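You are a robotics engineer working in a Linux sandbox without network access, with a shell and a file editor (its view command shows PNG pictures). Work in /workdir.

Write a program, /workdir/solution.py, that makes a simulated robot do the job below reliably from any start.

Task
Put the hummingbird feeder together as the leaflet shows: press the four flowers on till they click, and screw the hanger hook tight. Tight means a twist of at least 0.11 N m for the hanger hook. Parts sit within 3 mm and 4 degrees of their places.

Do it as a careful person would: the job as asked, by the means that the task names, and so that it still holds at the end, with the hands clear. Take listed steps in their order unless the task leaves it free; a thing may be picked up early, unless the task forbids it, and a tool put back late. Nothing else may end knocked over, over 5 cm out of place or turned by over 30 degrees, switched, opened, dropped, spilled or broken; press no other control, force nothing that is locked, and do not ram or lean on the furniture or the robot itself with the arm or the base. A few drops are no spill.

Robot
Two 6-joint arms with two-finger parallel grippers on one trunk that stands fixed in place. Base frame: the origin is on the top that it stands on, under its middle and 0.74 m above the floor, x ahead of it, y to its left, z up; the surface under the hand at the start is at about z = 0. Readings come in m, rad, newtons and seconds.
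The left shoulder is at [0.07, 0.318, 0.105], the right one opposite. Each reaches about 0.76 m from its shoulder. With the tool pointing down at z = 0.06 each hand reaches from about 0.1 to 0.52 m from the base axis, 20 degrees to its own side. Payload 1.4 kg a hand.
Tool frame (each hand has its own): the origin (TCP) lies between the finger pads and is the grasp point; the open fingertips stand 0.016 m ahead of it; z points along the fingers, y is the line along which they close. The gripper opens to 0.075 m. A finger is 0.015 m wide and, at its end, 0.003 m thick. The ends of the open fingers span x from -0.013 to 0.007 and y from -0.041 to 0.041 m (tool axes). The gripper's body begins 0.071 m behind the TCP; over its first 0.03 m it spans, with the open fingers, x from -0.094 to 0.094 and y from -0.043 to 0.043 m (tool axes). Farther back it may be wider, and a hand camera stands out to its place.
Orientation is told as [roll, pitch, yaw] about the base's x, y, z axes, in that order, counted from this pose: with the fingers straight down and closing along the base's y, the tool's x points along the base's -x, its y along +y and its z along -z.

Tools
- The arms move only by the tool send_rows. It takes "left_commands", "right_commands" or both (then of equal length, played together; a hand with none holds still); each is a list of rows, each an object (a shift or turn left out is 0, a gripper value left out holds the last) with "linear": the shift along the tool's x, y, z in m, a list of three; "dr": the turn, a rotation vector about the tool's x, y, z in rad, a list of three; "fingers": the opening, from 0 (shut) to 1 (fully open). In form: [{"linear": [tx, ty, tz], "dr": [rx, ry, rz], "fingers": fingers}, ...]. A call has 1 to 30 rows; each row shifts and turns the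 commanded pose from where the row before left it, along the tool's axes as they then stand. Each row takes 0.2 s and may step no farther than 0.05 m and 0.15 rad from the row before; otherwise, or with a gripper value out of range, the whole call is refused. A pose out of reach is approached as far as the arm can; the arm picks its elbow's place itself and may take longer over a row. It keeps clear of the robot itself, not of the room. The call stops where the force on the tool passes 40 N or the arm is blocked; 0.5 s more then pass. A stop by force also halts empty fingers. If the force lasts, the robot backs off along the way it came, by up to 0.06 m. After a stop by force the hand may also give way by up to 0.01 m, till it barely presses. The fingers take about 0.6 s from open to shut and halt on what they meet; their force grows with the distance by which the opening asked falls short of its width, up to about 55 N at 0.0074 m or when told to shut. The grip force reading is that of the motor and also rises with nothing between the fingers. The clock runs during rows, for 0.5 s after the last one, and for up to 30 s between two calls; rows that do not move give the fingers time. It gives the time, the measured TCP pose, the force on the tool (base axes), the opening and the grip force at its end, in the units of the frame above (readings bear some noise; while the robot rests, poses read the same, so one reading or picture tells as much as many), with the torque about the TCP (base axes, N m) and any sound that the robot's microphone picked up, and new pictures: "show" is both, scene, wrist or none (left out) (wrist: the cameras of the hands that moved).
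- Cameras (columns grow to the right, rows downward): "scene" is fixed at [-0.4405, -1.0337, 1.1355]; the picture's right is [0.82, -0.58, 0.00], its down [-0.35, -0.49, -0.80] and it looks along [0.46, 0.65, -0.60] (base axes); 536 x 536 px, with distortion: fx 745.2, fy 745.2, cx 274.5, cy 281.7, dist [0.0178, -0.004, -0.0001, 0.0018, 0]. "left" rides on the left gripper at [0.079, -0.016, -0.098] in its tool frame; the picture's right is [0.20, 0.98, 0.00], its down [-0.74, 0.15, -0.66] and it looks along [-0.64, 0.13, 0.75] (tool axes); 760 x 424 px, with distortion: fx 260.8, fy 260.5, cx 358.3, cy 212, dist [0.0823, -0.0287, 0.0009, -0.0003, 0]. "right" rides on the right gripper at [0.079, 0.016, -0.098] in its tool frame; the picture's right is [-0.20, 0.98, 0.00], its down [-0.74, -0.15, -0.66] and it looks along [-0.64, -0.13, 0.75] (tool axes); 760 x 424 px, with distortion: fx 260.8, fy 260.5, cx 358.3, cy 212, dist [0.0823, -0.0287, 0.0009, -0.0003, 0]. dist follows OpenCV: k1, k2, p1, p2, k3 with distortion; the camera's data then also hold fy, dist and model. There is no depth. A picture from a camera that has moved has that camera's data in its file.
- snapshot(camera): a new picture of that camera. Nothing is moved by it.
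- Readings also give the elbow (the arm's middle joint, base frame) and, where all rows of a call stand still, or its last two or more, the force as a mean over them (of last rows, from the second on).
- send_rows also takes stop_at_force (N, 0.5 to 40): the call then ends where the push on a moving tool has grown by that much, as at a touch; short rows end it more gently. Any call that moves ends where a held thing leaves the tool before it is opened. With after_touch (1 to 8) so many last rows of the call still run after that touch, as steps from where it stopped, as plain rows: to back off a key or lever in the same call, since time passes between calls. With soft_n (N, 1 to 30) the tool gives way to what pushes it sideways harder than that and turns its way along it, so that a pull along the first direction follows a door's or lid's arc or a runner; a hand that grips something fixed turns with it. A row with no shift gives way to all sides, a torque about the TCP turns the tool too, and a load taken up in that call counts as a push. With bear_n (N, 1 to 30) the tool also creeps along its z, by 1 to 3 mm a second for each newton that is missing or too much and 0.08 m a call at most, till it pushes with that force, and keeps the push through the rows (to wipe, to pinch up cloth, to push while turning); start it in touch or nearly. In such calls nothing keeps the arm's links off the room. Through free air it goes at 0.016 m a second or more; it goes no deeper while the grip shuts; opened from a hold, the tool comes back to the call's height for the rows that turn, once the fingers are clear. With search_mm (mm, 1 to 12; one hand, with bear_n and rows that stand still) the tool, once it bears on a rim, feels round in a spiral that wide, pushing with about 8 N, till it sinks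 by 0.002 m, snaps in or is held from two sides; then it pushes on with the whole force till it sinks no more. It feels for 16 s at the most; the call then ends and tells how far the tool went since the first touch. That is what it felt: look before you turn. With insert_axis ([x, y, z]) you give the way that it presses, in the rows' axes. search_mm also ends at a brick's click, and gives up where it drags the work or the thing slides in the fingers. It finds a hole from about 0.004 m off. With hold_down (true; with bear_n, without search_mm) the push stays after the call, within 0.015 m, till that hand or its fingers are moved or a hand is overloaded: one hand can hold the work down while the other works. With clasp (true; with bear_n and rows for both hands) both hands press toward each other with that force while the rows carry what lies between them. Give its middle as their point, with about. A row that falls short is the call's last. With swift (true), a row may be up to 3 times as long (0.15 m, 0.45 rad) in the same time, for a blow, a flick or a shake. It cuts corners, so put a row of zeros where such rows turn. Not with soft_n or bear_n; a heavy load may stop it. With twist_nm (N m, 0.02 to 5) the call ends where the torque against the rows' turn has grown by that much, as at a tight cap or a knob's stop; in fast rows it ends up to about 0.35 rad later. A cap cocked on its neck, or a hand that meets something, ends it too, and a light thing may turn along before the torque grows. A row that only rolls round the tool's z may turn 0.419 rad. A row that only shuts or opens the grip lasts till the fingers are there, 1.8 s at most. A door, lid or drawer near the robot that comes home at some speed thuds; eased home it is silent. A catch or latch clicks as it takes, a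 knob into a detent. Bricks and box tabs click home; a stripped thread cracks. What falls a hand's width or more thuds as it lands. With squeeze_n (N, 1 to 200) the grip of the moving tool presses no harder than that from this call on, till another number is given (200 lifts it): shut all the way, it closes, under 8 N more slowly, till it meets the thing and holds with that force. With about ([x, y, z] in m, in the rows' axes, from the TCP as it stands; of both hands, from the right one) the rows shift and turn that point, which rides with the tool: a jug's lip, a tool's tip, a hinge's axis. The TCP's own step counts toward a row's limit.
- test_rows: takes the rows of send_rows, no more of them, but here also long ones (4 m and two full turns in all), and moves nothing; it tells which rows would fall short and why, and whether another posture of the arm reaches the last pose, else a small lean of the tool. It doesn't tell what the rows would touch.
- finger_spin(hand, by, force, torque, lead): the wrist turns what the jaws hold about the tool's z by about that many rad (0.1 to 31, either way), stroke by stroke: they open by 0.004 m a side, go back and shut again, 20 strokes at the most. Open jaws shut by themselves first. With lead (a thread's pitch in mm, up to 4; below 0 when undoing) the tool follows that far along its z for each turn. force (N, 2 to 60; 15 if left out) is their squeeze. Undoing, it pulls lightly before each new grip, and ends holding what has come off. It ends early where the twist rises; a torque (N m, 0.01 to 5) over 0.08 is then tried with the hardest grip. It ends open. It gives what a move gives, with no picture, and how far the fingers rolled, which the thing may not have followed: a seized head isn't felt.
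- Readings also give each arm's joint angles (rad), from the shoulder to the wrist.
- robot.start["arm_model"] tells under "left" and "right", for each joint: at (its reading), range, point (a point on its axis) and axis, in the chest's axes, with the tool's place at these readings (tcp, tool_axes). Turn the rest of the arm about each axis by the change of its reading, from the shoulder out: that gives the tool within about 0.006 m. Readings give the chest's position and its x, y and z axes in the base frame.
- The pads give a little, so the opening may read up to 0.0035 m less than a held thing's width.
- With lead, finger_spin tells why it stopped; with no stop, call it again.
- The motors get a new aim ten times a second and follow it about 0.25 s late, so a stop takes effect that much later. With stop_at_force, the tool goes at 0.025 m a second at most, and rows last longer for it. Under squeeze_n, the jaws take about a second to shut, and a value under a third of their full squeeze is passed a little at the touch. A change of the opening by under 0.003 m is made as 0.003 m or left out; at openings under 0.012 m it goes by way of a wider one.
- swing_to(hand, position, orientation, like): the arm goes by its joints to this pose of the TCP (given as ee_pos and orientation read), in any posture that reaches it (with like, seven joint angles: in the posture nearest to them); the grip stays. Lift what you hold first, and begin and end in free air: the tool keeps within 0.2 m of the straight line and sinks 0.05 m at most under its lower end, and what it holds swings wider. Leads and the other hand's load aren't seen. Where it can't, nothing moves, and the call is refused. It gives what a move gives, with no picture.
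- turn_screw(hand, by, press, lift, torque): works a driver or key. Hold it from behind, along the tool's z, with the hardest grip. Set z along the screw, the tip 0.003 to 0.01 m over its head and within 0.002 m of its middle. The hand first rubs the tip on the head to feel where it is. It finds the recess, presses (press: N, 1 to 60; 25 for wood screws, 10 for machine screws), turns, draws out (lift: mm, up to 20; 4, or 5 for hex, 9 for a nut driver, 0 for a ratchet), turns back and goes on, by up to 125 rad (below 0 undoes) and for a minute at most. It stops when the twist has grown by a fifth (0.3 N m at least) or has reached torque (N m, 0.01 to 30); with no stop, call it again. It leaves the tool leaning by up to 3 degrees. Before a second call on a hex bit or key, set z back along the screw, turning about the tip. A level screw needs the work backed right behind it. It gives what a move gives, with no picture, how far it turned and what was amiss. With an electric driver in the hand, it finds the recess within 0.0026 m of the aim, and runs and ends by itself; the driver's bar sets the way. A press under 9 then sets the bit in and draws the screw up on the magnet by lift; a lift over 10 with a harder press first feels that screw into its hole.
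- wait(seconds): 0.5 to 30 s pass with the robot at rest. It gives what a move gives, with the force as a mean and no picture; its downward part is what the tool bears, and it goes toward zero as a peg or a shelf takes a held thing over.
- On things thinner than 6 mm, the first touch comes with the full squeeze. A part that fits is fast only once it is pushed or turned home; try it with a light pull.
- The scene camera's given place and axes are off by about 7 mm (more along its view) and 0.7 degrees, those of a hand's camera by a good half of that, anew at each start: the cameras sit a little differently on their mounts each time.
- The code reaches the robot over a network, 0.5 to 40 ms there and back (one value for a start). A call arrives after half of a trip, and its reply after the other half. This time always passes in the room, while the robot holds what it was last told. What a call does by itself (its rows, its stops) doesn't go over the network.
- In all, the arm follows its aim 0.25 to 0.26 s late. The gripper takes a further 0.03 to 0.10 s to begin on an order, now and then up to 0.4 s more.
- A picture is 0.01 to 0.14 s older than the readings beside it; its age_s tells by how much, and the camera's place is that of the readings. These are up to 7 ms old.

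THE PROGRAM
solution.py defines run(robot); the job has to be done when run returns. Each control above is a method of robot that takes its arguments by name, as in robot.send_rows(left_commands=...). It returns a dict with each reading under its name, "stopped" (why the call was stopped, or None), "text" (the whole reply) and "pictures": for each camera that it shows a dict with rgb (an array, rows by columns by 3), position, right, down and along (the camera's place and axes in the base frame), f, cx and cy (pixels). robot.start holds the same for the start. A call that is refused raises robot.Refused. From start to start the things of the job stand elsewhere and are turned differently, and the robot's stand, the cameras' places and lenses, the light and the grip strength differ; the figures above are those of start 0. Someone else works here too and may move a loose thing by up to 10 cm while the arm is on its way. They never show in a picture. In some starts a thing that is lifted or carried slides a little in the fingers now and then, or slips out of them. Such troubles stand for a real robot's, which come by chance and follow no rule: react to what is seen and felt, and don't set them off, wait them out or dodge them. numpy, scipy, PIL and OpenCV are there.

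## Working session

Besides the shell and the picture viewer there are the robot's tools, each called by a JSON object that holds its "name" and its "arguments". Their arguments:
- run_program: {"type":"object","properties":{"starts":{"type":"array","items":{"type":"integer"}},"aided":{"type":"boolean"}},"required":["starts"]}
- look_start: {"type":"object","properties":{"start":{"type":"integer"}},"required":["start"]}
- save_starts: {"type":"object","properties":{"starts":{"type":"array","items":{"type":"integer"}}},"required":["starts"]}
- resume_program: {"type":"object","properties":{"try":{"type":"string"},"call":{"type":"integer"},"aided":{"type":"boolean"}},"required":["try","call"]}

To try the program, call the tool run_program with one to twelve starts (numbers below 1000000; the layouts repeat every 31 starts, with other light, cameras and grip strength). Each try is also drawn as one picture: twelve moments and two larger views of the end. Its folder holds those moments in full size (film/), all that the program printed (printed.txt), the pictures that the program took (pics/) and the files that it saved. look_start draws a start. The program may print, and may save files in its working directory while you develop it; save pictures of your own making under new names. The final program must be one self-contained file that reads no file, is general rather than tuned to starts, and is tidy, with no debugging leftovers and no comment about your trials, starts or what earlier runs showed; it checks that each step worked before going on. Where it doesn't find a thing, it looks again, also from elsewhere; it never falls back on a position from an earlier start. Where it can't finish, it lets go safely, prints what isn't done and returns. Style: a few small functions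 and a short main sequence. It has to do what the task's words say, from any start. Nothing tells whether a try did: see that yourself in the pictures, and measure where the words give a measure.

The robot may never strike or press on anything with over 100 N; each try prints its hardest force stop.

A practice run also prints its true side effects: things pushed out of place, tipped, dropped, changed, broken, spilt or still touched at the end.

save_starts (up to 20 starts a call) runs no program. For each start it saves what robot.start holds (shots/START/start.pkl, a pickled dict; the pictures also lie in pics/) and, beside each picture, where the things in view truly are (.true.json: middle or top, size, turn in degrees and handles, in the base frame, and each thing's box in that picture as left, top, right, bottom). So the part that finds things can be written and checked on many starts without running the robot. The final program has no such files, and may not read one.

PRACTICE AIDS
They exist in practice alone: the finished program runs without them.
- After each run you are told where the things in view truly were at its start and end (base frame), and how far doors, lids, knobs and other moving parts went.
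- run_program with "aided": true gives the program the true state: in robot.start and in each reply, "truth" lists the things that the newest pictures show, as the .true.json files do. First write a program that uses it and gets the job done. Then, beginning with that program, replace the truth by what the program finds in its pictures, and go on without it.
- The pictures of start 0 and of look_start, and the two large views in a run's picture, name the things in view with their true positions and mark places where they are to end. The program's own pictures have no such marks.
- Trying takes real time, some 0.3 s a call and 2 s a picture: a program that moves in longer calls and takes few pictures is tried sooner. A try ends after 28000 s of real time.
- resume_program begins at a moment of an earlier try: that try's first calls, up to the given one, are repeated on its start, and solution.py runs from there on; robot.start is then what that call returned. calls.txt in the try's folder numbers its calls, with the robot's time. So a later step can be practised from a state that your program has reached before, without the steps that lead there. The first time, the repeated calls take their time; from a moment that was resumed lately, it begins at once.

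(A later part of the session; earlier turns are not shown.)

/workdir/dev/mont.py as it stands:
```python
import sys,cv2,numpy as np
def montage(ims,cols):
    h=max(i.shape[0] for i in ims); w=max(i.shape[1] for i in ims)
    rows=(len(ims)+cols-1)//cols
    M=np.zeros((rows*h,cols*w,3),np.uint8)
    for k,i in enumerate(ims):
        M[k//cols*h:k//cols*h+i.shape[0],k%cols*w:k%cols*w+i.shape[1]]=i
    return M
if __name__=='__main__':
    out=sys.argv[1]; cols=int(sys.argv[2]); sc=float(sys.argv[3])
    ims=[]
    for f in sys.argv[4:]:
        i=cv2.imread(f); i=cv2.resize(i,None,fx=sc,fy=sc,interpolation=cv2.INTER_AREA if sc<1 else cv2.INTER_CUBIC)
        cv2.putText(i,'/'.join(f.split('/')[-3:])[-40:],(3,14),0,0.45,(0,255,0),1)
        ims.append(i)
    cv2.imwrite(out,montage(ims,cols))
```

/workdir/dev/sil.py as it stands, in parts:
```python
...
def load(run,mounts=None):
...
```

```bash
cd /workdir; cat dev/fing.py; cat dev/d1.py; ls runs/007_start29 runs/007_start29/pics; cat shots/29/pics/*scene*.true.json | head -60; ls shots/29/pics
```

```text
from vis import *
from mont import montage
MP={'left':np.array([.0787,-.0162,-.0974]),'right':np.array([.0787,.0162,-.0974])}
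def nominal():
    out={}
    for h in MP:
        Rs=[]
        for s in range(40):
            d=pickle.load(open(f'shots/{s}/start.pkl','rb'));Rs.append(R_of(d[h+'_orientation']).T@Cam(d['pictures'][h]).R)
        out[h]=Rot.from_matrix(Rs).mean().as_matrix()
    return out
MR=nominal()
for h in MR: print(h,MR[h].T,lg(MR[h]))
ZO=np.array([.016,.012,.002,-.011,-.025,-.04]);ZI=np.array([.016,.005,-.015,-.04])
g0=np.r_[[.007,.007,.007,.007,.007,.007],[.0025,.0035,.0055,.008,.0175,.027],[-.007,-.016,-.0345,-.057],[0,0,.001,.0027]]
def model(g,w):
    P=[];T=[];N=[]
    O=np.c_[g[:6],g[6:12]+w/2,ZO];I=np.c_[g[12:16],g[16:20]+w/2,ZI]
    tip=np.array([O[0]*[1,0,1]+[0,w/2,0],O[0]])
    for sg in(1,-1):
        for line,out,cnt in((O,[0,1,0],[3,3,3,5,7]),(I,[0,-1,0],[3,6,7]),(tip,[0,0,1],[1])):
            if w<.04 and line is I: continue
            for a,b,n in zip(line,line[1:],cnt):
                for t in (np.arange(n)+.5)/n:
                    for _ in range(4 if line is tip else 1):
                        p=a+(b-a)*t;m=np.array([1,sg,1]);P.append(p*m);T.append((p+(b-a)*.05)*m);N.append((p+np.array(out)*1e-3)*m)
    return np.array(P),np.array(T),np.array(N)
def search(cam,M,P,T,N,w,p,R):
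    uv=cam.proj(P,p,R);t=cam.proj(T,p,R)-uv;n=np.c_[t[:,1],-t[:,0]];n/=np.linalg.norm(n,axis=1)[:,None]+1e-9
    n*=np.sign(((cam.proj(N,p,R)-uv)*n).sum(1))[:,None]
    s=np.arange(-w-1.5,w+1.51,.5);S=samp(M,uv[:,None]+s[:,None]*n[:,None])
    g=np.nan_to_num(S[:,4:]-S[:,:-4]);k=g[:,1:-1].argmax(1)+1;i=np.arange(len(k))
    a,b,c=g[i,k-1],g[i,k],g[i,k+1];d=s[2:-2][k]+.5*np.clip(.5*(a-c)/(a-2*b+c-1e-9),-1,1)
    return uv+d[:,None]*n,n,b>12
def coarse(cam,h,g,w):
    M=np.log(cv2.GaussianBlur(cam.rgb[...,0].astype(np.float32),(0,0),1.5)+10)
    P,T,N=model(g,w);d=np.mgrid[-8:8.1:1.,-8:8.1:1.,-16:16.1:2.].reshape(3,-1).T*1e-3@MR[h].T
    uv=cam.proj(P,MP[h],MR[h]);t=cam.proj(T,MP[h],MR[h])-uv;n=np.c_[t[:,1],-t[:,0]];n/=np.linalg.norm(n,axis=1)[:,None];n*=np.sign(((cam.proj(N,MP[h],MR[h])-uv)*n).sum(1))[:,None]
    U=cam.proj(P[None]-d[:,None],MP[h],MR[h]);sc=np.clip(np.nan_to_num(samp(M,U+3*n)-samp(M,U-3*n)),-.2,.6).mean(1)
    return d[sc.argmax()],sc.max()
if __name__=='__main__':
    obs=[];ids={}
    for s in range(40):
        d=pickle.load(open(f'shots/{s}/start.pkl','rb'))
        for h in MP:
            if s!=29: obs.append((s,h,Cam(d['pictures'][h]),.075))
    for e in pickle.load(open('runs/006_start29/log.pkl','rb')):
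        if e['tag']=='snap fingers': obs+=[(29,e['hand'],Cam(e['r']['pictures'][e['hand']]),e['last'][e['hand']+'_grip_width'])]*3
    g=g0.copy()
    try: g=np.load('dev/fing.npy')
    except: pass
    m={};sc={}
    for s,h,cam,w in obs:
        if (s,h) not in m: d,sc[s,h]=coarse(cam,h,g,w);m[s,h]=np.r_[d,0,0,0]
    print(np.round(sorted(sc.values()),2))
    obs=[o for o in obs if sc[o[:2]]>np.median(list(sc.values()))-.05 or o[0]==29]
    keys=sorted({o[:2] for o in obs});Ms=[cv2.GaussianBlur(o[2].rgb[...,0].astype(np.float32),(0,0),.7) for o in obs]
    from scipy.sparse import lil_matrix
    for w_ in(8,5,3,2,2):
        E=[search(o[2],M,*model(g,o[3]),w_,MP[o[1]]+m[o[:2]][:3],MR[o[1]]@rv(m[o[:2]][3:])) for o,M in zip(obs,Ms)]
        def res(x):
            G={w:model(x[:20],w)[0] for w in {o[3] for o in obs}};mm=x[20:].reshape(-1,6);out=[]
            for o,(e,n,ok) in zip(obs,E):
                k=mm[keys.index(o[:2])];r=((o[2].proj(G[o[3]],MP[o[1]]+k[:3],MR[o[1]]@rv(k[3:]))-e)*n).sum(1)*ok/.3
                out.append(np.sign(r)*np.sqrt(np.log1p((r/(w_/1.5))**2))*w_/1.5)
            return np.r_[np.concatenate(out),(mm/[.005,.005,.005,.007,.007,.007]).ravel(),(x[:20]-g0)/.001]
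        x=np.r_[g,np.ravel([m[k] for k in keys])];nr=len(res(x));S=lil_matrix((nr,len(x)));S[:,:20]=1;i=0
        for o,ee in zip(obs,E):
            j=20+6*keys.index(o[:2]);S[i:i+len(ee[0]),j:j+6]=1;i+=len(ee[0])
        for j in range(6*len(keys)):S[i+j,20+j]=1
        o=least_squares(res,x,jac_sparsity=S,x_scale=.003,max_nfev=15);g=o.x[:20]
        for k,v in zip(keys,o.x[20:].reshape(-1,6)):m[k]=v
        print(w_,np.median(np.abs(o.fun[:i]))*.3,np.round(g*1e3,1))
    np.save('dev/fing.npy',g)
    mm=np.array([np.r_[MR[k[1]].T@m[k][:3],m[k][3:]] for k in keys])*1e3;print(len(keys),'mean',mm.mean(0),'sd',mm.std(0));print(m[29,'left']*1e3,m[29,'right']*1e3)
    ims=[]
    for o in obs[:2]+obs[-4::3]:
        im=cv2.resize(o[2].rgb[...,::-1],None,fx=2,fy=2,interpolation=cv2.INTER_CUBIC)
        for q in o[2].proj(model(g,o[3])[0],MP[o[1]]+m[o[:2]][:3],MR[o[1]]@rv(m[o[:2]][3:])): cv2.circle(im,tuple(np.round(q*2+.5).astype(int)),1,(0,255,0))
        ims.append(im[280:650,350:1100])
    cv2.imwrite('dev/a.png',montage(ims,2))
from sil import *
from mont import montage
C=load('runs/007_start29');print([(i,c.tag) for i,c in enumerate(C)])
def T(cam,name,h):
    t=[t for t in cam.truth if t['name']==name][0];return np.array(t['centre'])-[0,0,h],rv([0,0,np.radians(t['yaw'])])
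ims=[];sel=[C[i] for i in(0,3,4,5)];Ms=[maps(c.rgb) for c in sel];P=[]
for c,M in zip(sel,Ms):
    t=T(c,'perch ring',.0055)
    o=max((fit(c,M,'red',ring(),(t[0],t[1]@rv([0,0,a])),np.r_[[.01]*3,.03,.03,.2],c.hide) for a in(0,.1,-.1,.39)),key=lambda o:o[1]);P.append(o[0])
    print(o[1],o[2],(o[0][0]-t[0])*1e3,np.degrees(lg(o[0][1]@t[1].T)));ims.append(draw(c,[o[3]],k=2))
cv2.imwrite('dev/a.png',montage(ims[1:3],2))
d=dict(ri=.0684,zo=.008,zi=.0105,ro0=.092,ri1=.0735,sw=.003,zs=.008)
def cost(d): return np.mean([fit(c,M,'red',ring(**d),t,np.r_[[.01]*3,.03,.03,.2],c.hide,(3,2))[2] for c,M,t in zip(sel,Ms,P)])
best=cost(d)
for st in(.001,.0005,.00025):
    for k in d:
        for sg in(1,-1):
            while True:
                e=dict(d);e[k]+=sg*st;c=cost(e)
                if c>=best: break
                best,d=c,e
    print(best,{k:round(v,5) for k,v in d.items()})
runs/007_start29:
calls.txt
film
film.png
log.pkl
pics
printed.txt
solution.py

runs/007_start29/pics:
000_left.json
000_left.png
000_right.json
000_right.png
000_scene.json
000_scene.png
008_right.json
008_right.png
010_right.json
010_right.png
013_right.json
013_right.png
018_right.json
018_right.png
026_right.json
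026_right.png
034_right.json
034_right.png
038_right.json
038_right.png
046_right.json
046_right.png
061_right.json
061_right.png
071_right.json
071_right.png
079_right.json
079_right.png
082_right.json
082_right.png
090_right.json
090_right.png
101_right.json
101_right.png
109_right.json
109_right.png
127_right.json
127_right.png
130_right.json
130_right.png
{"time_s": 0.0, "things": [{"name": "nectar dish", "centre": [0.307, -0.22, 0.048], "size": [0.145, 0.145, 0.096], "yaw": 62.0, "tilt": 0, "foot_top_z": [0.0, 0.096], "box": [180, 273, 246, 329]}, {"name": "perch ring", "centre": [0.308, 0.002, 0.006], "size": [0.196, 0.196, 0.011], "yaw": -87.0, "tilt": 0, "foot_top_z": [0.0, 0.011], "box": [95, 335, 197, 421]}, {"name": "feeder cover", "centre": [0.411, -0.469, 0.015], "size": [0.144, 0.144, 0.029], "yaw": 3.0, "tilt": 0, "foot_top_z": [0.0, 0.029], "box": [210, 215, 266, 251]}, {"name": "ant moat", "centre": [0.065, -0.089, 0.013], "size": [0.051, 0.051, 0.026], "yaw": -171.0, "tilt": 0, "foot_top_z": [0.0, 0.026], "box": [262, 380, 290, 409]}, {"name": "feeder flower", "centre": [0.148, -0.248, 0.008], "size": [0.03, 0.03, 0.016], "yaw": -89.0, "tilt": 0, "foot_top_z": [0.0, 0.016], "box": [274, 317, 288, 330]}, {"name": "feeder flower", "centre": [0.174, -0.451, 0.008], "size": [0.03, 0.03, 0.016], "yaw": 106.0, "tilt": 0, "foot_top_z": [0.0, 0.016], "box": [308, 260, 317, 272]}, {"name": "feeder flower", "centre": [0.103, -0.536, 0.008], "size": [0.03, 0.03, 0.016], "yaw": 165.0, "tilt": 0, "foot_top_z": [0.0, 0.016], "box": [351, 251, 364, 262]}, {"name": "feeder flower", "centre": [0.294, -0.484, 0.008], "size": [0.03, 0.03, 0.016], "yaw": 34.0, "tilt": 0, "foot_top_z": [0.0, 0.016], "box": [274, 236, 285, 247]}, {"name": "hanger hook", "centre": [0.367, 0.19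, 0.011], "size": [0.031, 0.025, 0.117], "yaw": -42.0, "tilt": 92, "foot_top_z": [-0.011, 0.032], "box": [53, 418, 84, 436]}, {"name": "yellow plant label", "centre": [0.391, 0.35, 0.03], "size": [0.026, 0.002, 0.044], "yaw": -90.0, "tilt": 1, "foot_top_z": [0.008, 0.052]}, {"name": "pink plant label", "centre": [0.389, 0.39, 0.03], "size": [0.026, 0.002, 0.044], "yaw": -90.0, "tilt": 1, "foot_top_z": [0.008, 0.052]}, {"name": "purple pot", "centre": [0.302, 0.362, 0.037], "size": [0.052, 0.052, 0.074], "yaw": -90.0, "tilt": 0, "foot_top_z": [0.0, 0.074], "box": [-9, 513, 6, 556]}, {"name": "hook block", "centre": [0.416, 0.186, 0.01], "size": [0.056, 0.056, 0.02], "yaw": -102.0, "tilt": 0, "foot_top_z": [0.0, 0.02]}, {"name": "purple plant label", "centre": [0.389, 0.43, 0.03], "size": [0.026, 0.002, 0.044], "yaw": -90.0, "tilt": 1, "foot_top_z": [0.008, 0.052]}, {"name": "label stand", "centre": [0.39, 0.41, 0.011], "size": [0.16, 0.04, 0.022], "yaw": -90.0, "tilt": 0, "foot_top_z": [0.0, 0.022]}, {"name": "blue plant label", "centre": [0.389, 0.47, 0.03], "size": [0.026, 0.002, 0.044], "yaw": -90.0, "tilt": 1, "foot_top_z": [0.008, 0.052]}]}000_left.json
000_left.png
000_left.true.json
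000_right.json
000_right.png
000_right.true.json
000_scene.json
000_scene.png
000_scene.true.json
```

View /workdir/start0/pics/000_scene.png

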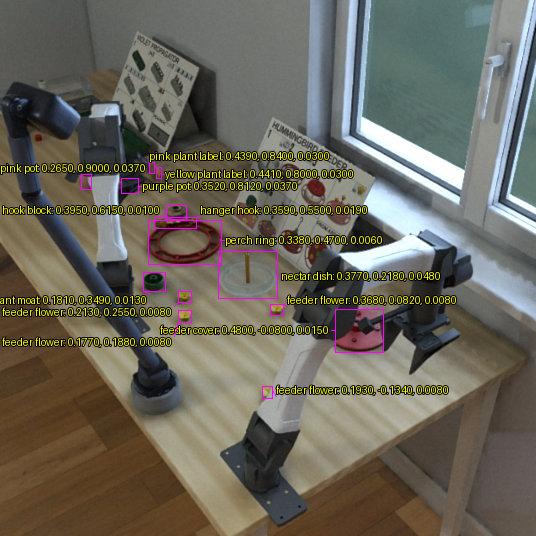

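View /workdir/dev/lay.png

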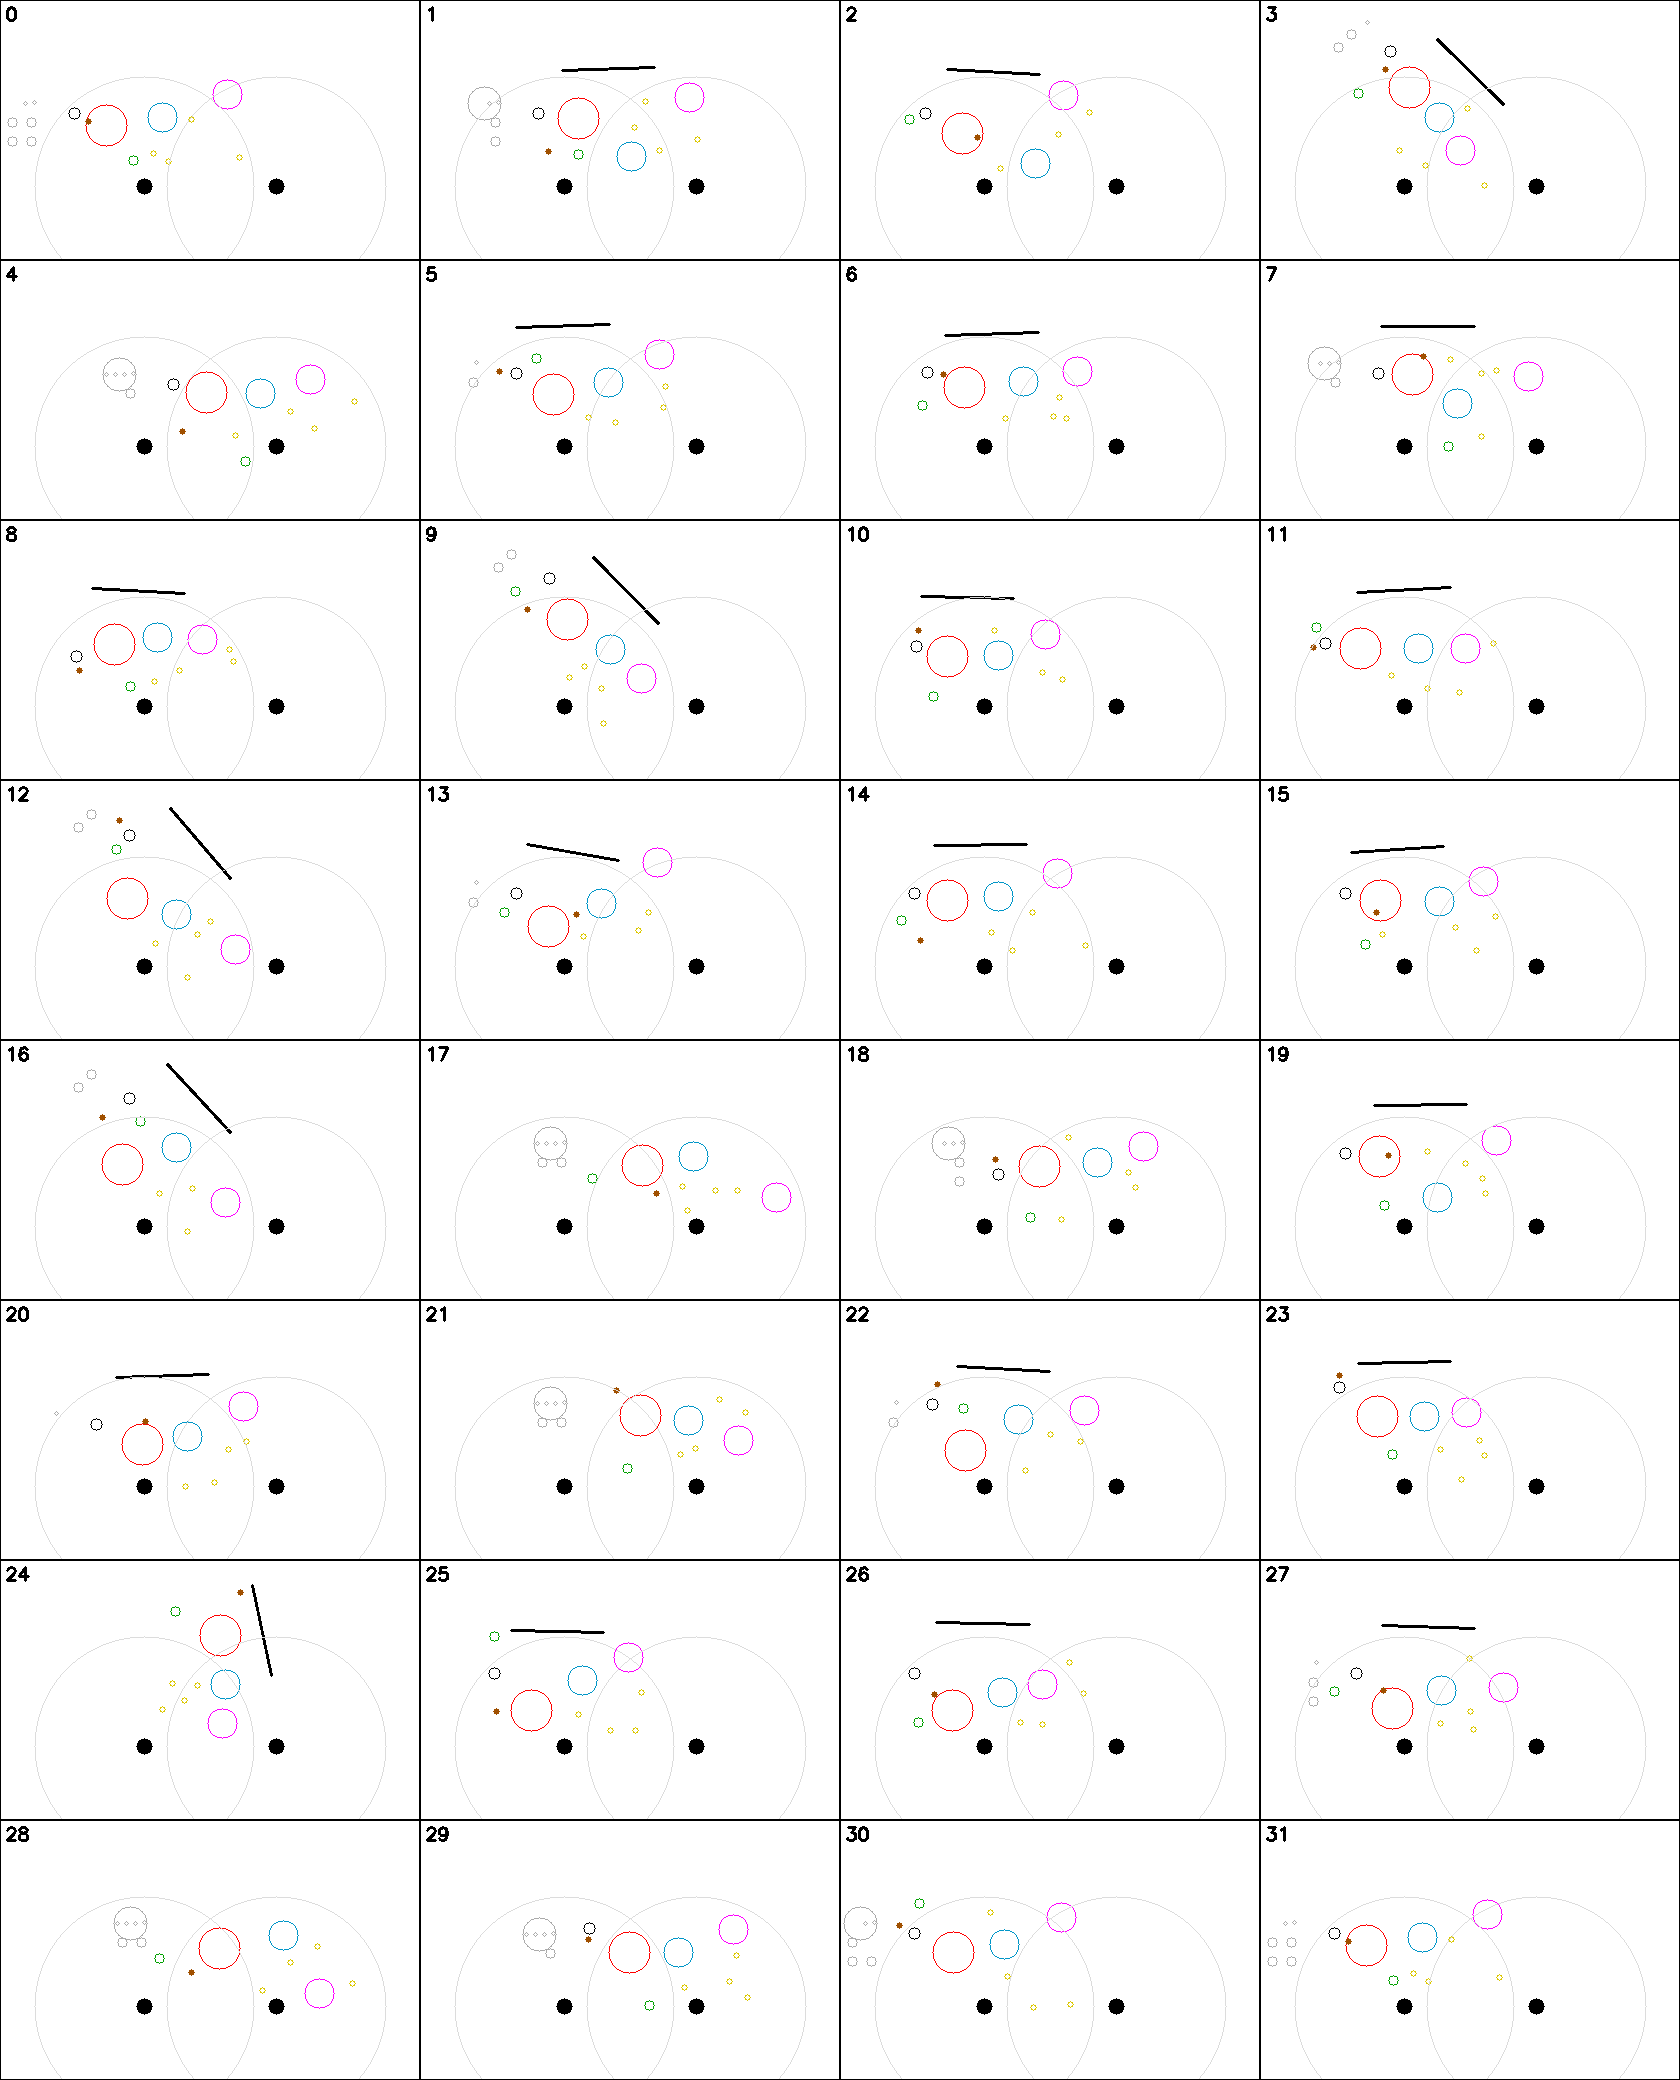

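View /workdir/runs/007_start29/film.png

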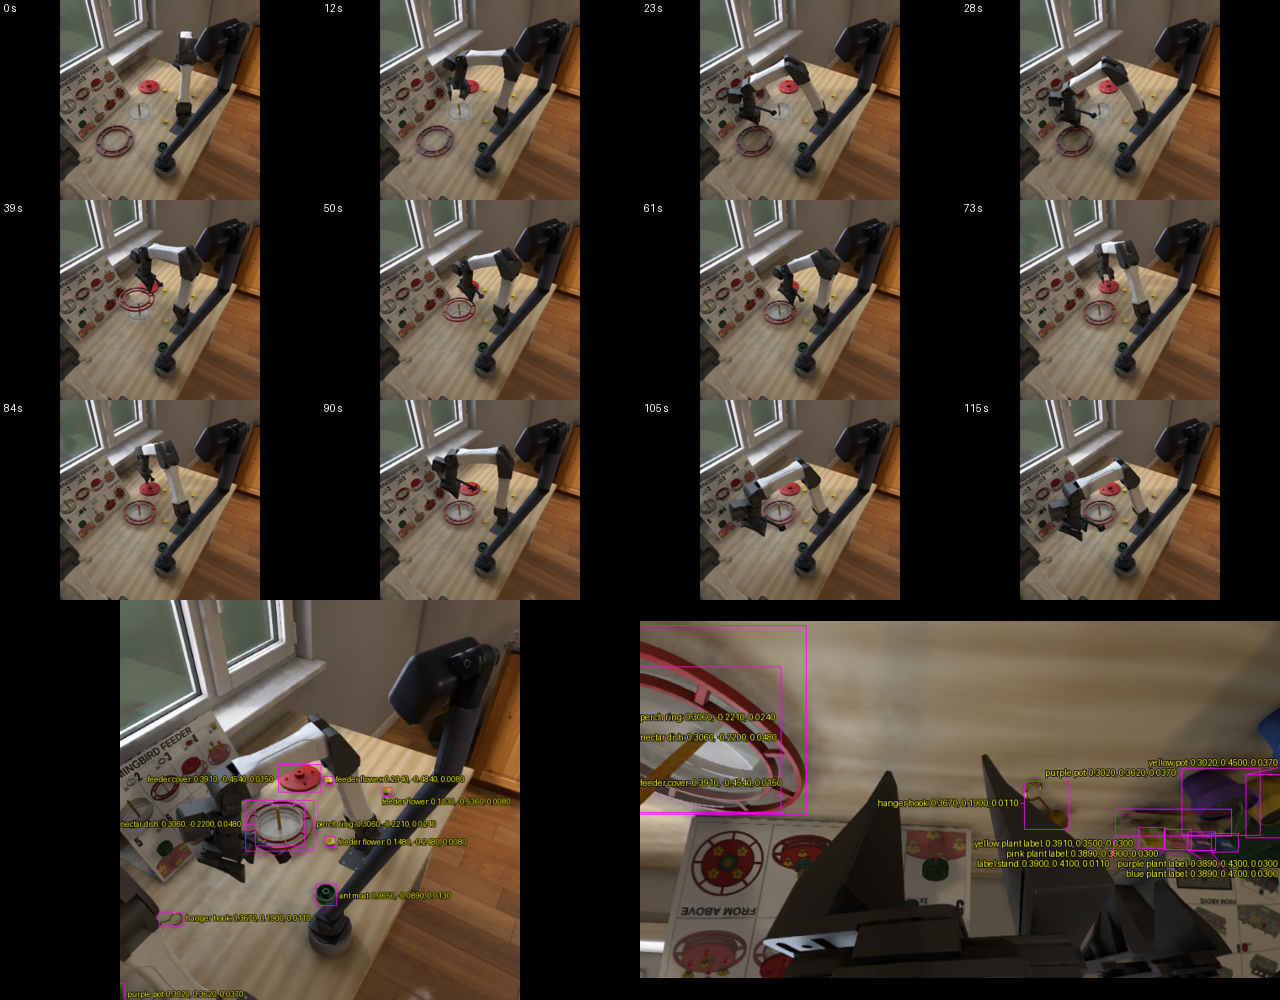

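```bash
cd /workdir; cat runs/006_start29/solution.py; cat runs/005_start29/solution.py; cat > dev/l1.py <<'E'
from sil import *
from mont import montage
import sys
C=load(sys.argv[1]);ims=[]
for i,c in enumerate(C):
    im=cv2.resize(c.rgb[...,::-1],None,fx=.5,fy=.5,interpolation=cv2.INTER_AREA);cv2.putText(im,f'{i} {c.tag} {c.e["hand"]}',(3,14),0,.5,(0,255,0),1);ims.append(im)
cv2.imwrite('dev/a.png',montage(ims,5))
E
PYTHONPATH=dev python dev/l1.py runs/007_start29 >/dev/null; cp dev/a.png dev/b.png;  PYTHONPATH=dev python dev/l1.py runs/005_start29 > /dev/null
```

```text
import sys; sys.path.insert(0,'/workdir/dev')
from lib import *
def run(robot):
    L=H(robot,'left');Rr=H(robot,'right')
    for A,p in((L,[.2,.16,.05]),(Rr,[.3,-.37,.05])):
        az=A.az(p)
        A.swing([p[0],p[1],.15],pose(az,0));A.go(p)
        for f in (1,.66,.33,0):
            A.send([dict(fingers=f)]+[{}]*3);A.snap('fingers');A.show(f)
        A.go([p[0],p[1],.16],fingers=1)
    Rr.swing([.2,-.17,.22],pose(Rr.az([.2,-.17]),45))
    p=[.27,.02,.12]
    for roll,f in ((-100,1),(-50,1),(0,1),(45,1),(100,1),(0,0),(90,0)):
        L.go(p,pose(L.az(p),0,roll),fingers=f);L.send([{}]*3);L.show();L.snap('other','right')
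    dump()
import sys; sys.path.insert(0,'/workdir/dev')
from lib import *
def run(robot):
    rng=np.random.default_rng(1)
    ring=np.array(truth(robot.start,'perch ring')[0]['centre'])
    dish=np.array(truth(robot.start,'nectar dish')[0]['centre'])
    for h in ('left','right'):
        A=H(robot,h)
        home=A.base+[.3,0,.17];A.swing(home,pose(0,15));qh,_=A.k.ik(A.cp,A.cR,A.q)
        n=0
        for it in range(20000):
            az=A.az(ring)+rng.uniform(-.7,.7);r=rng.uniform(.18,.52)
            p=A.base+[r*np.cos(az),r*np.sin(az),rng.uniform(.06,.22)]
            R=pose(az,rng.uniform(-10,40),rng.uniform(-100,100),rng.uniform(-25,25))
            if not A.ok(p,R,.04) or p[0]>.43: continue
            c=p+R@CAM[h][0];v=(R@CAM[h][1]).T@(ring-c)
            if v[2]<.13 or v[2]>.3 or abs(v[0]/v[2])>.7 or not -.5<v[1]/v[2]<-.05: continue
            q,_=A.k.ik(p,R,A.q)
            rows,P=jrows(A,q)
            if len(rows)>22: continue
            if any(min(x[0][2],(x[0]+x[1]@CAM[h][0])[2]-.02)<(.14 if np.linalg.norm((x[0]-dish)[:2])<.16 else .055) or x[0][0]>.44 for x in P): continue
            t=robot.test_rows(**{h+'_commands':rows})
            if it<3000 and n==0: print(t)
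            if 'short' in t['text'] and 'no row' not in t['text'].lower(): 
                print(t['text'][:150]); continue
            jgo(A,q,2);A.snap();print(h,n,q,(A.q-q)*1e3,A.f)
            n+=1
            if n>=22: break
        A.go([*A.cp[:2],max(A.cp[2],.14)],pose(A.az(A.cp),25))
        A.swing(home,pose(0,15))
        # friction
        q=qh.copy();jgo(A,q,3)
        for j in range(6):
            out=[]
            for d in [.03,.003,.003,-.006,-.006,-.006,-.006,-.006,-.006,-.006,-.006,.012]:
                q=q.copy();q[j]+=d;jgo(A,q,1);qm,_=A.k.ik(A.p,A.R,A.q);out.append((q[j]-qh[j],qm[j]-qh[j],qm[j]-q[j]))
            print(h,j,'\n',np.round(np.array(out).T*1e3,1))
    dump()Traceback (most recent call last):
  File "/workdir/dev/l1.py", line 1, in <module>
    from sil import *
  File "/workdir/dev/sil.py", line 1, in <module>
    from vis import *
  File "/workdir/dev/vis.py", line 1, in <module>
    import numpy as np, cv2, pickle
ModuleNotFoundError: No module named 'cv2'
Traceback (most recent call last):
  File "/workdir/dev/l1.py", line 1, in <module>
    from sil import *
  File "/workdir/dev/sil.py", line 1, in <module>
    from vis import *
  File "/workdir/dev/vis.py", line 1, in <module>
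    import numpy as np, cv2, pickle
ModuleNotFoundError: No module named 'cv2'
```

View /workdir/dev/b.png

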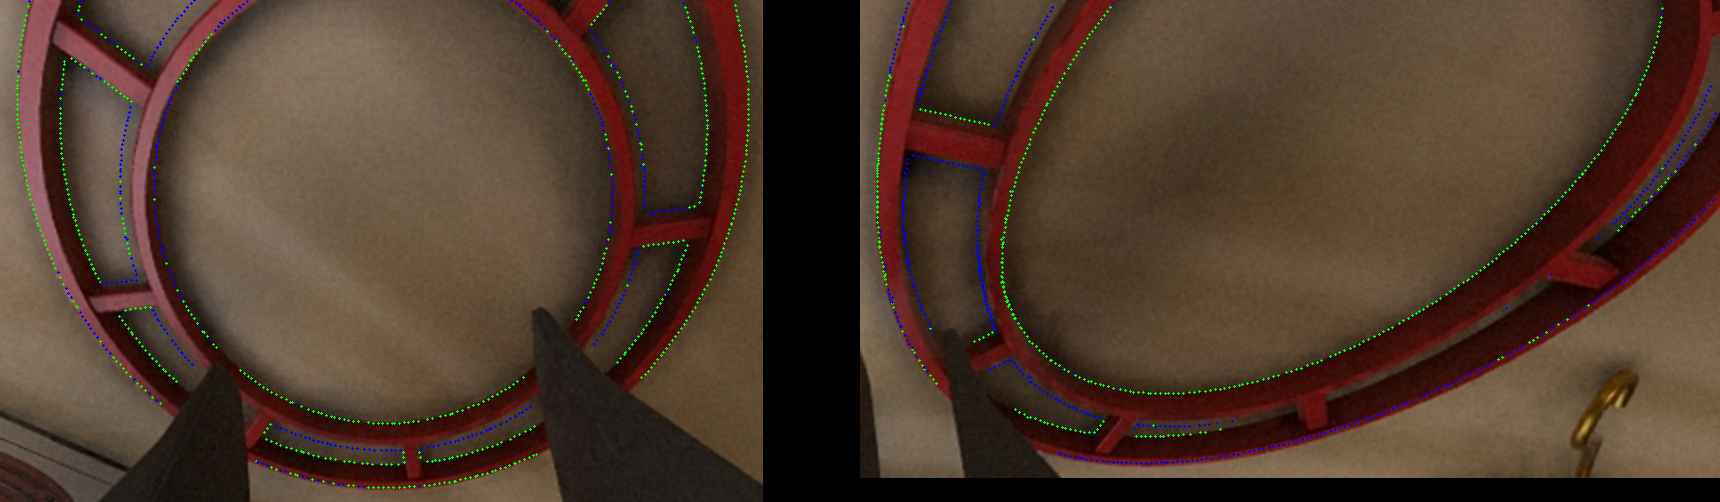

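View /workdir/dev/a.png

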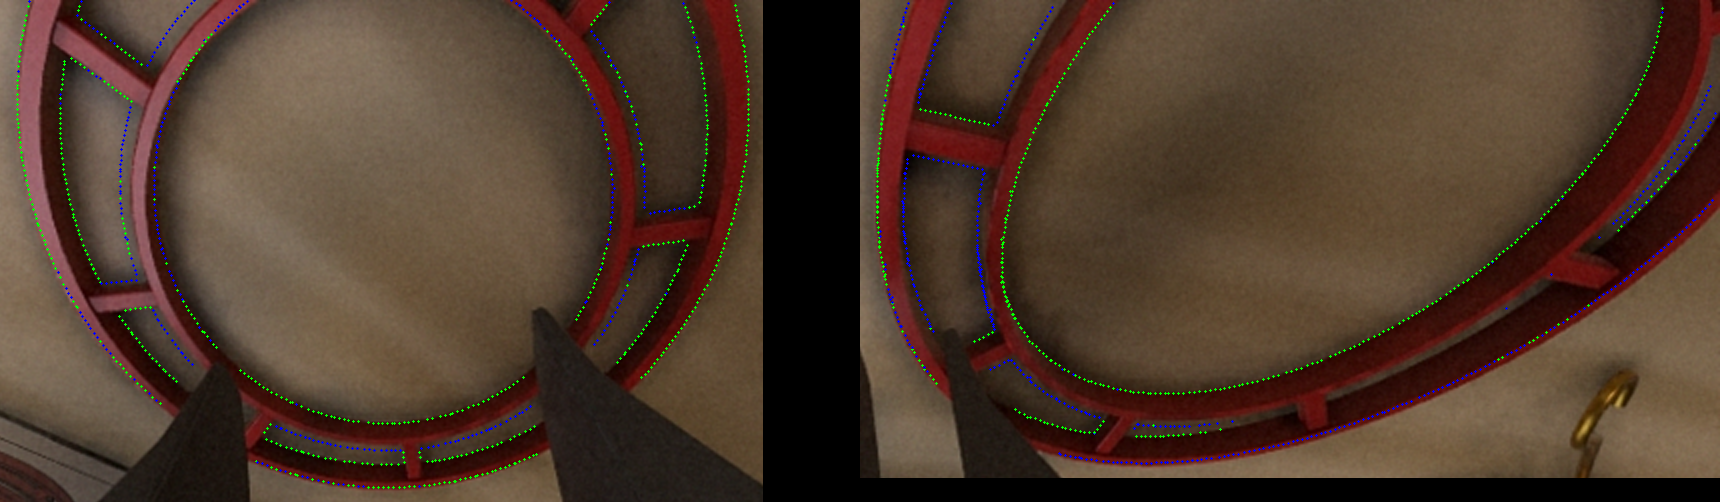

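```bash
cd /workdir; python dev/l1.py runs/007_start29 >/dev/null; cp dev/a.png dev/b.png;  python dev/l1.py runs/004_start1 > /dev/null; python - <<'E'
import sys;sys.path.insert(0,'dev')
import pickle
for r in ('004_start1','005_start29'):
    L=pickle.load(open(f'runs/{r}/log.pkl','rb'));print(r,len(L),sum(e['tag'].startswith('snap') for e in L))
E
```

```text
004_start1 89 19
005_start29 242 44
```

View /workdir/dev/b.png

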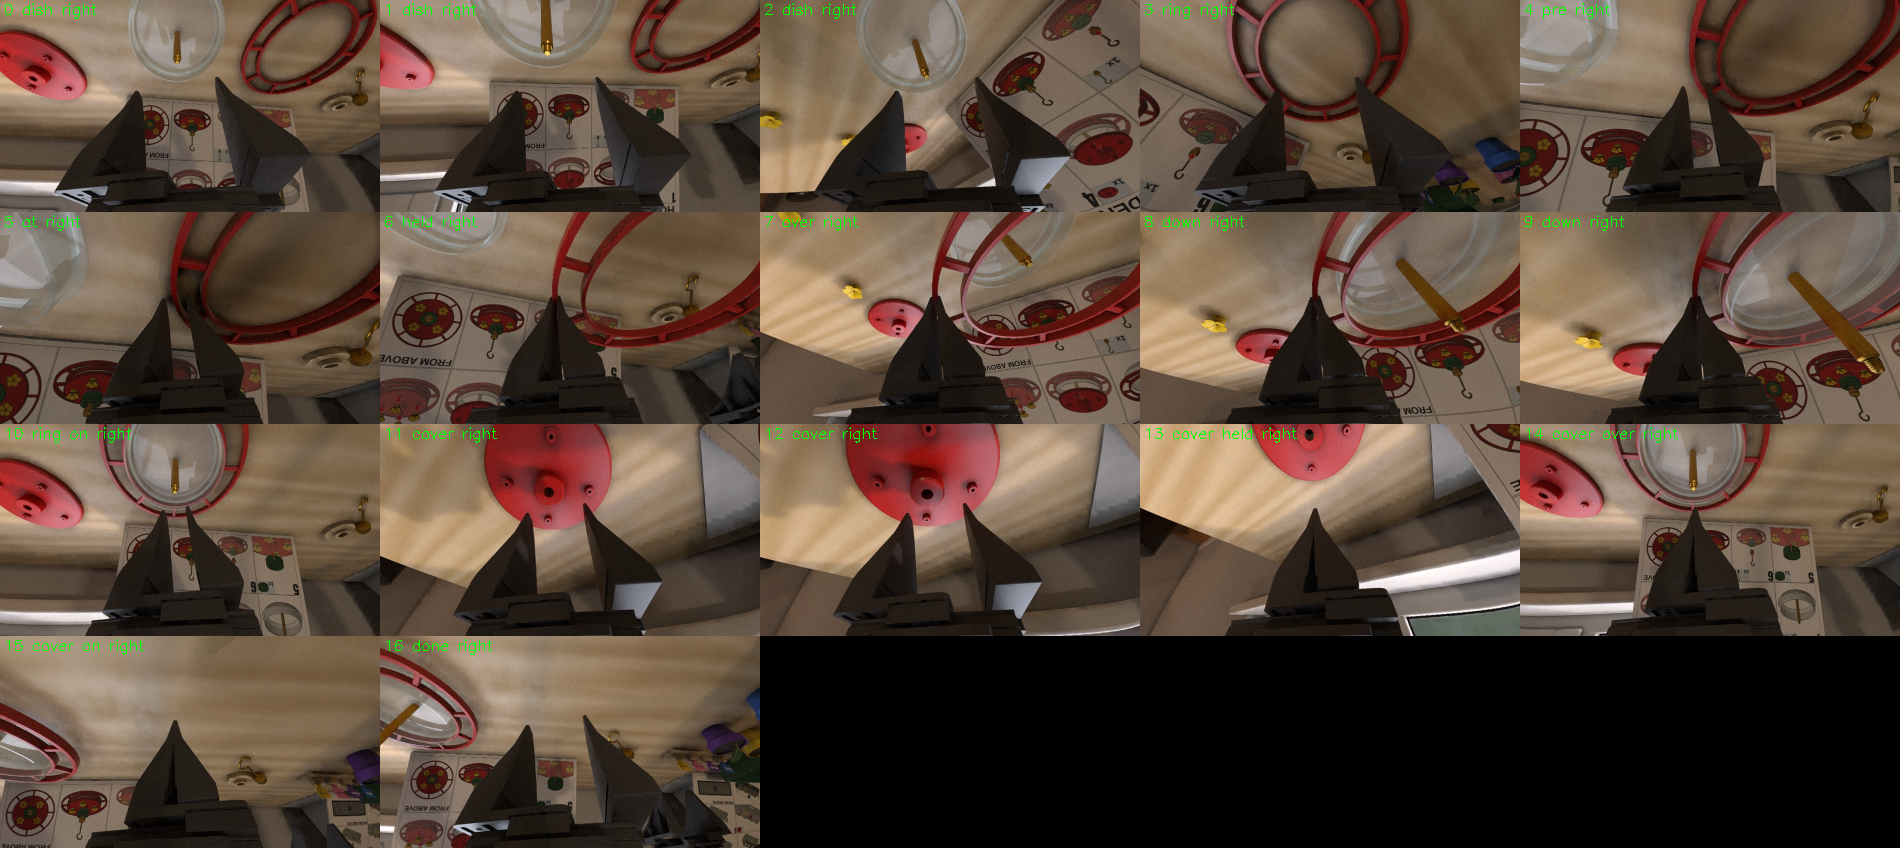

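View /workdir/dev/a.png

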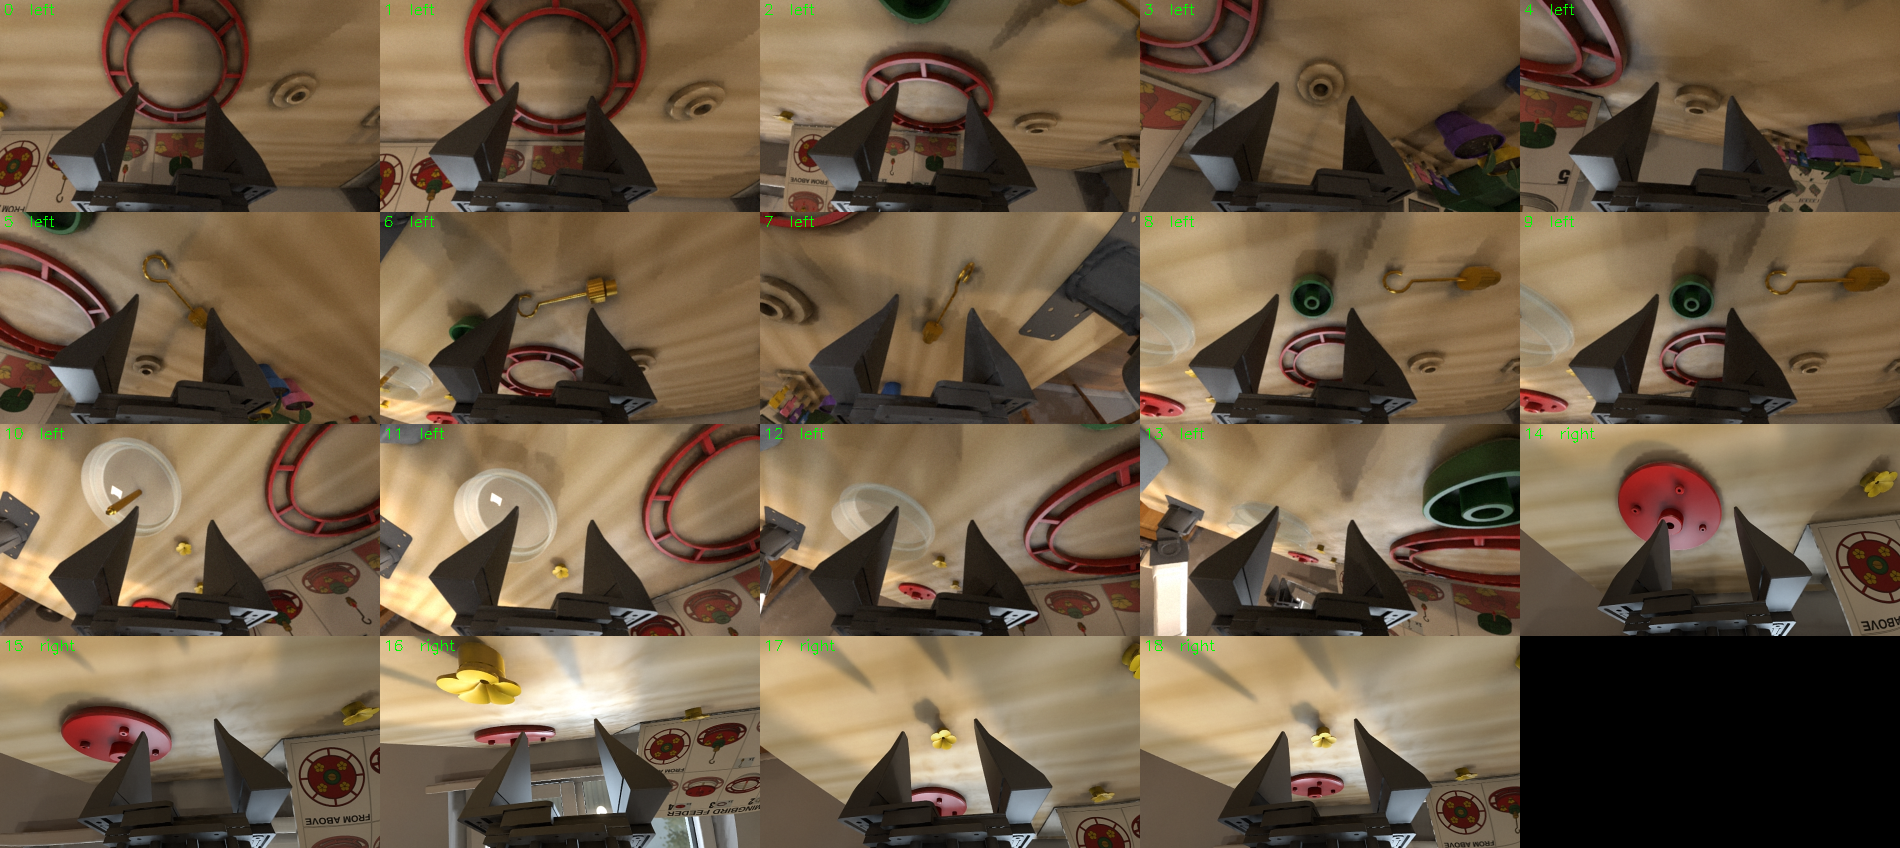

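```bash
cd /workdir; cat > dev/l2.py <<'E'
from sil import *
from mont import montage
A=load('runs/004_start1');B=load('runs/007_start29')
def crop(c,x0,y0,x1,y1,k=None):
    im=c.rgb[y0:y1,x0:x1,::-1];k=k or min(630/im.shape[1],420/im.shape[0])
    return cv2.convertScaleAbs(cv2.resize(im,None,fx=k,fy=k,interpolation=cv2.INTER_CUBIC),alpha=1.3)
ims=[crop(A[16],100,0,300,150),crop(A[18],330,170,410,240),crop(A[16],180,160,370,230),crop(A[15],110,130,360,270),crop(B[12],160,0,490,220),crop(A[13],560,40,760,220),crop(A[6],260,110,490,220),crop(A[5],270,70,430,240),crop(B[9],380,0,760,340),crop(B[1],200,0,470,160),crop(B[2],180,0,430,200),crop(A[10],150,20,380,240)]
cv2.imwrite('dev/a.png',montage(ims,3))
E
python dev/l2.py >/dev/null
```

```text
(no output)
```

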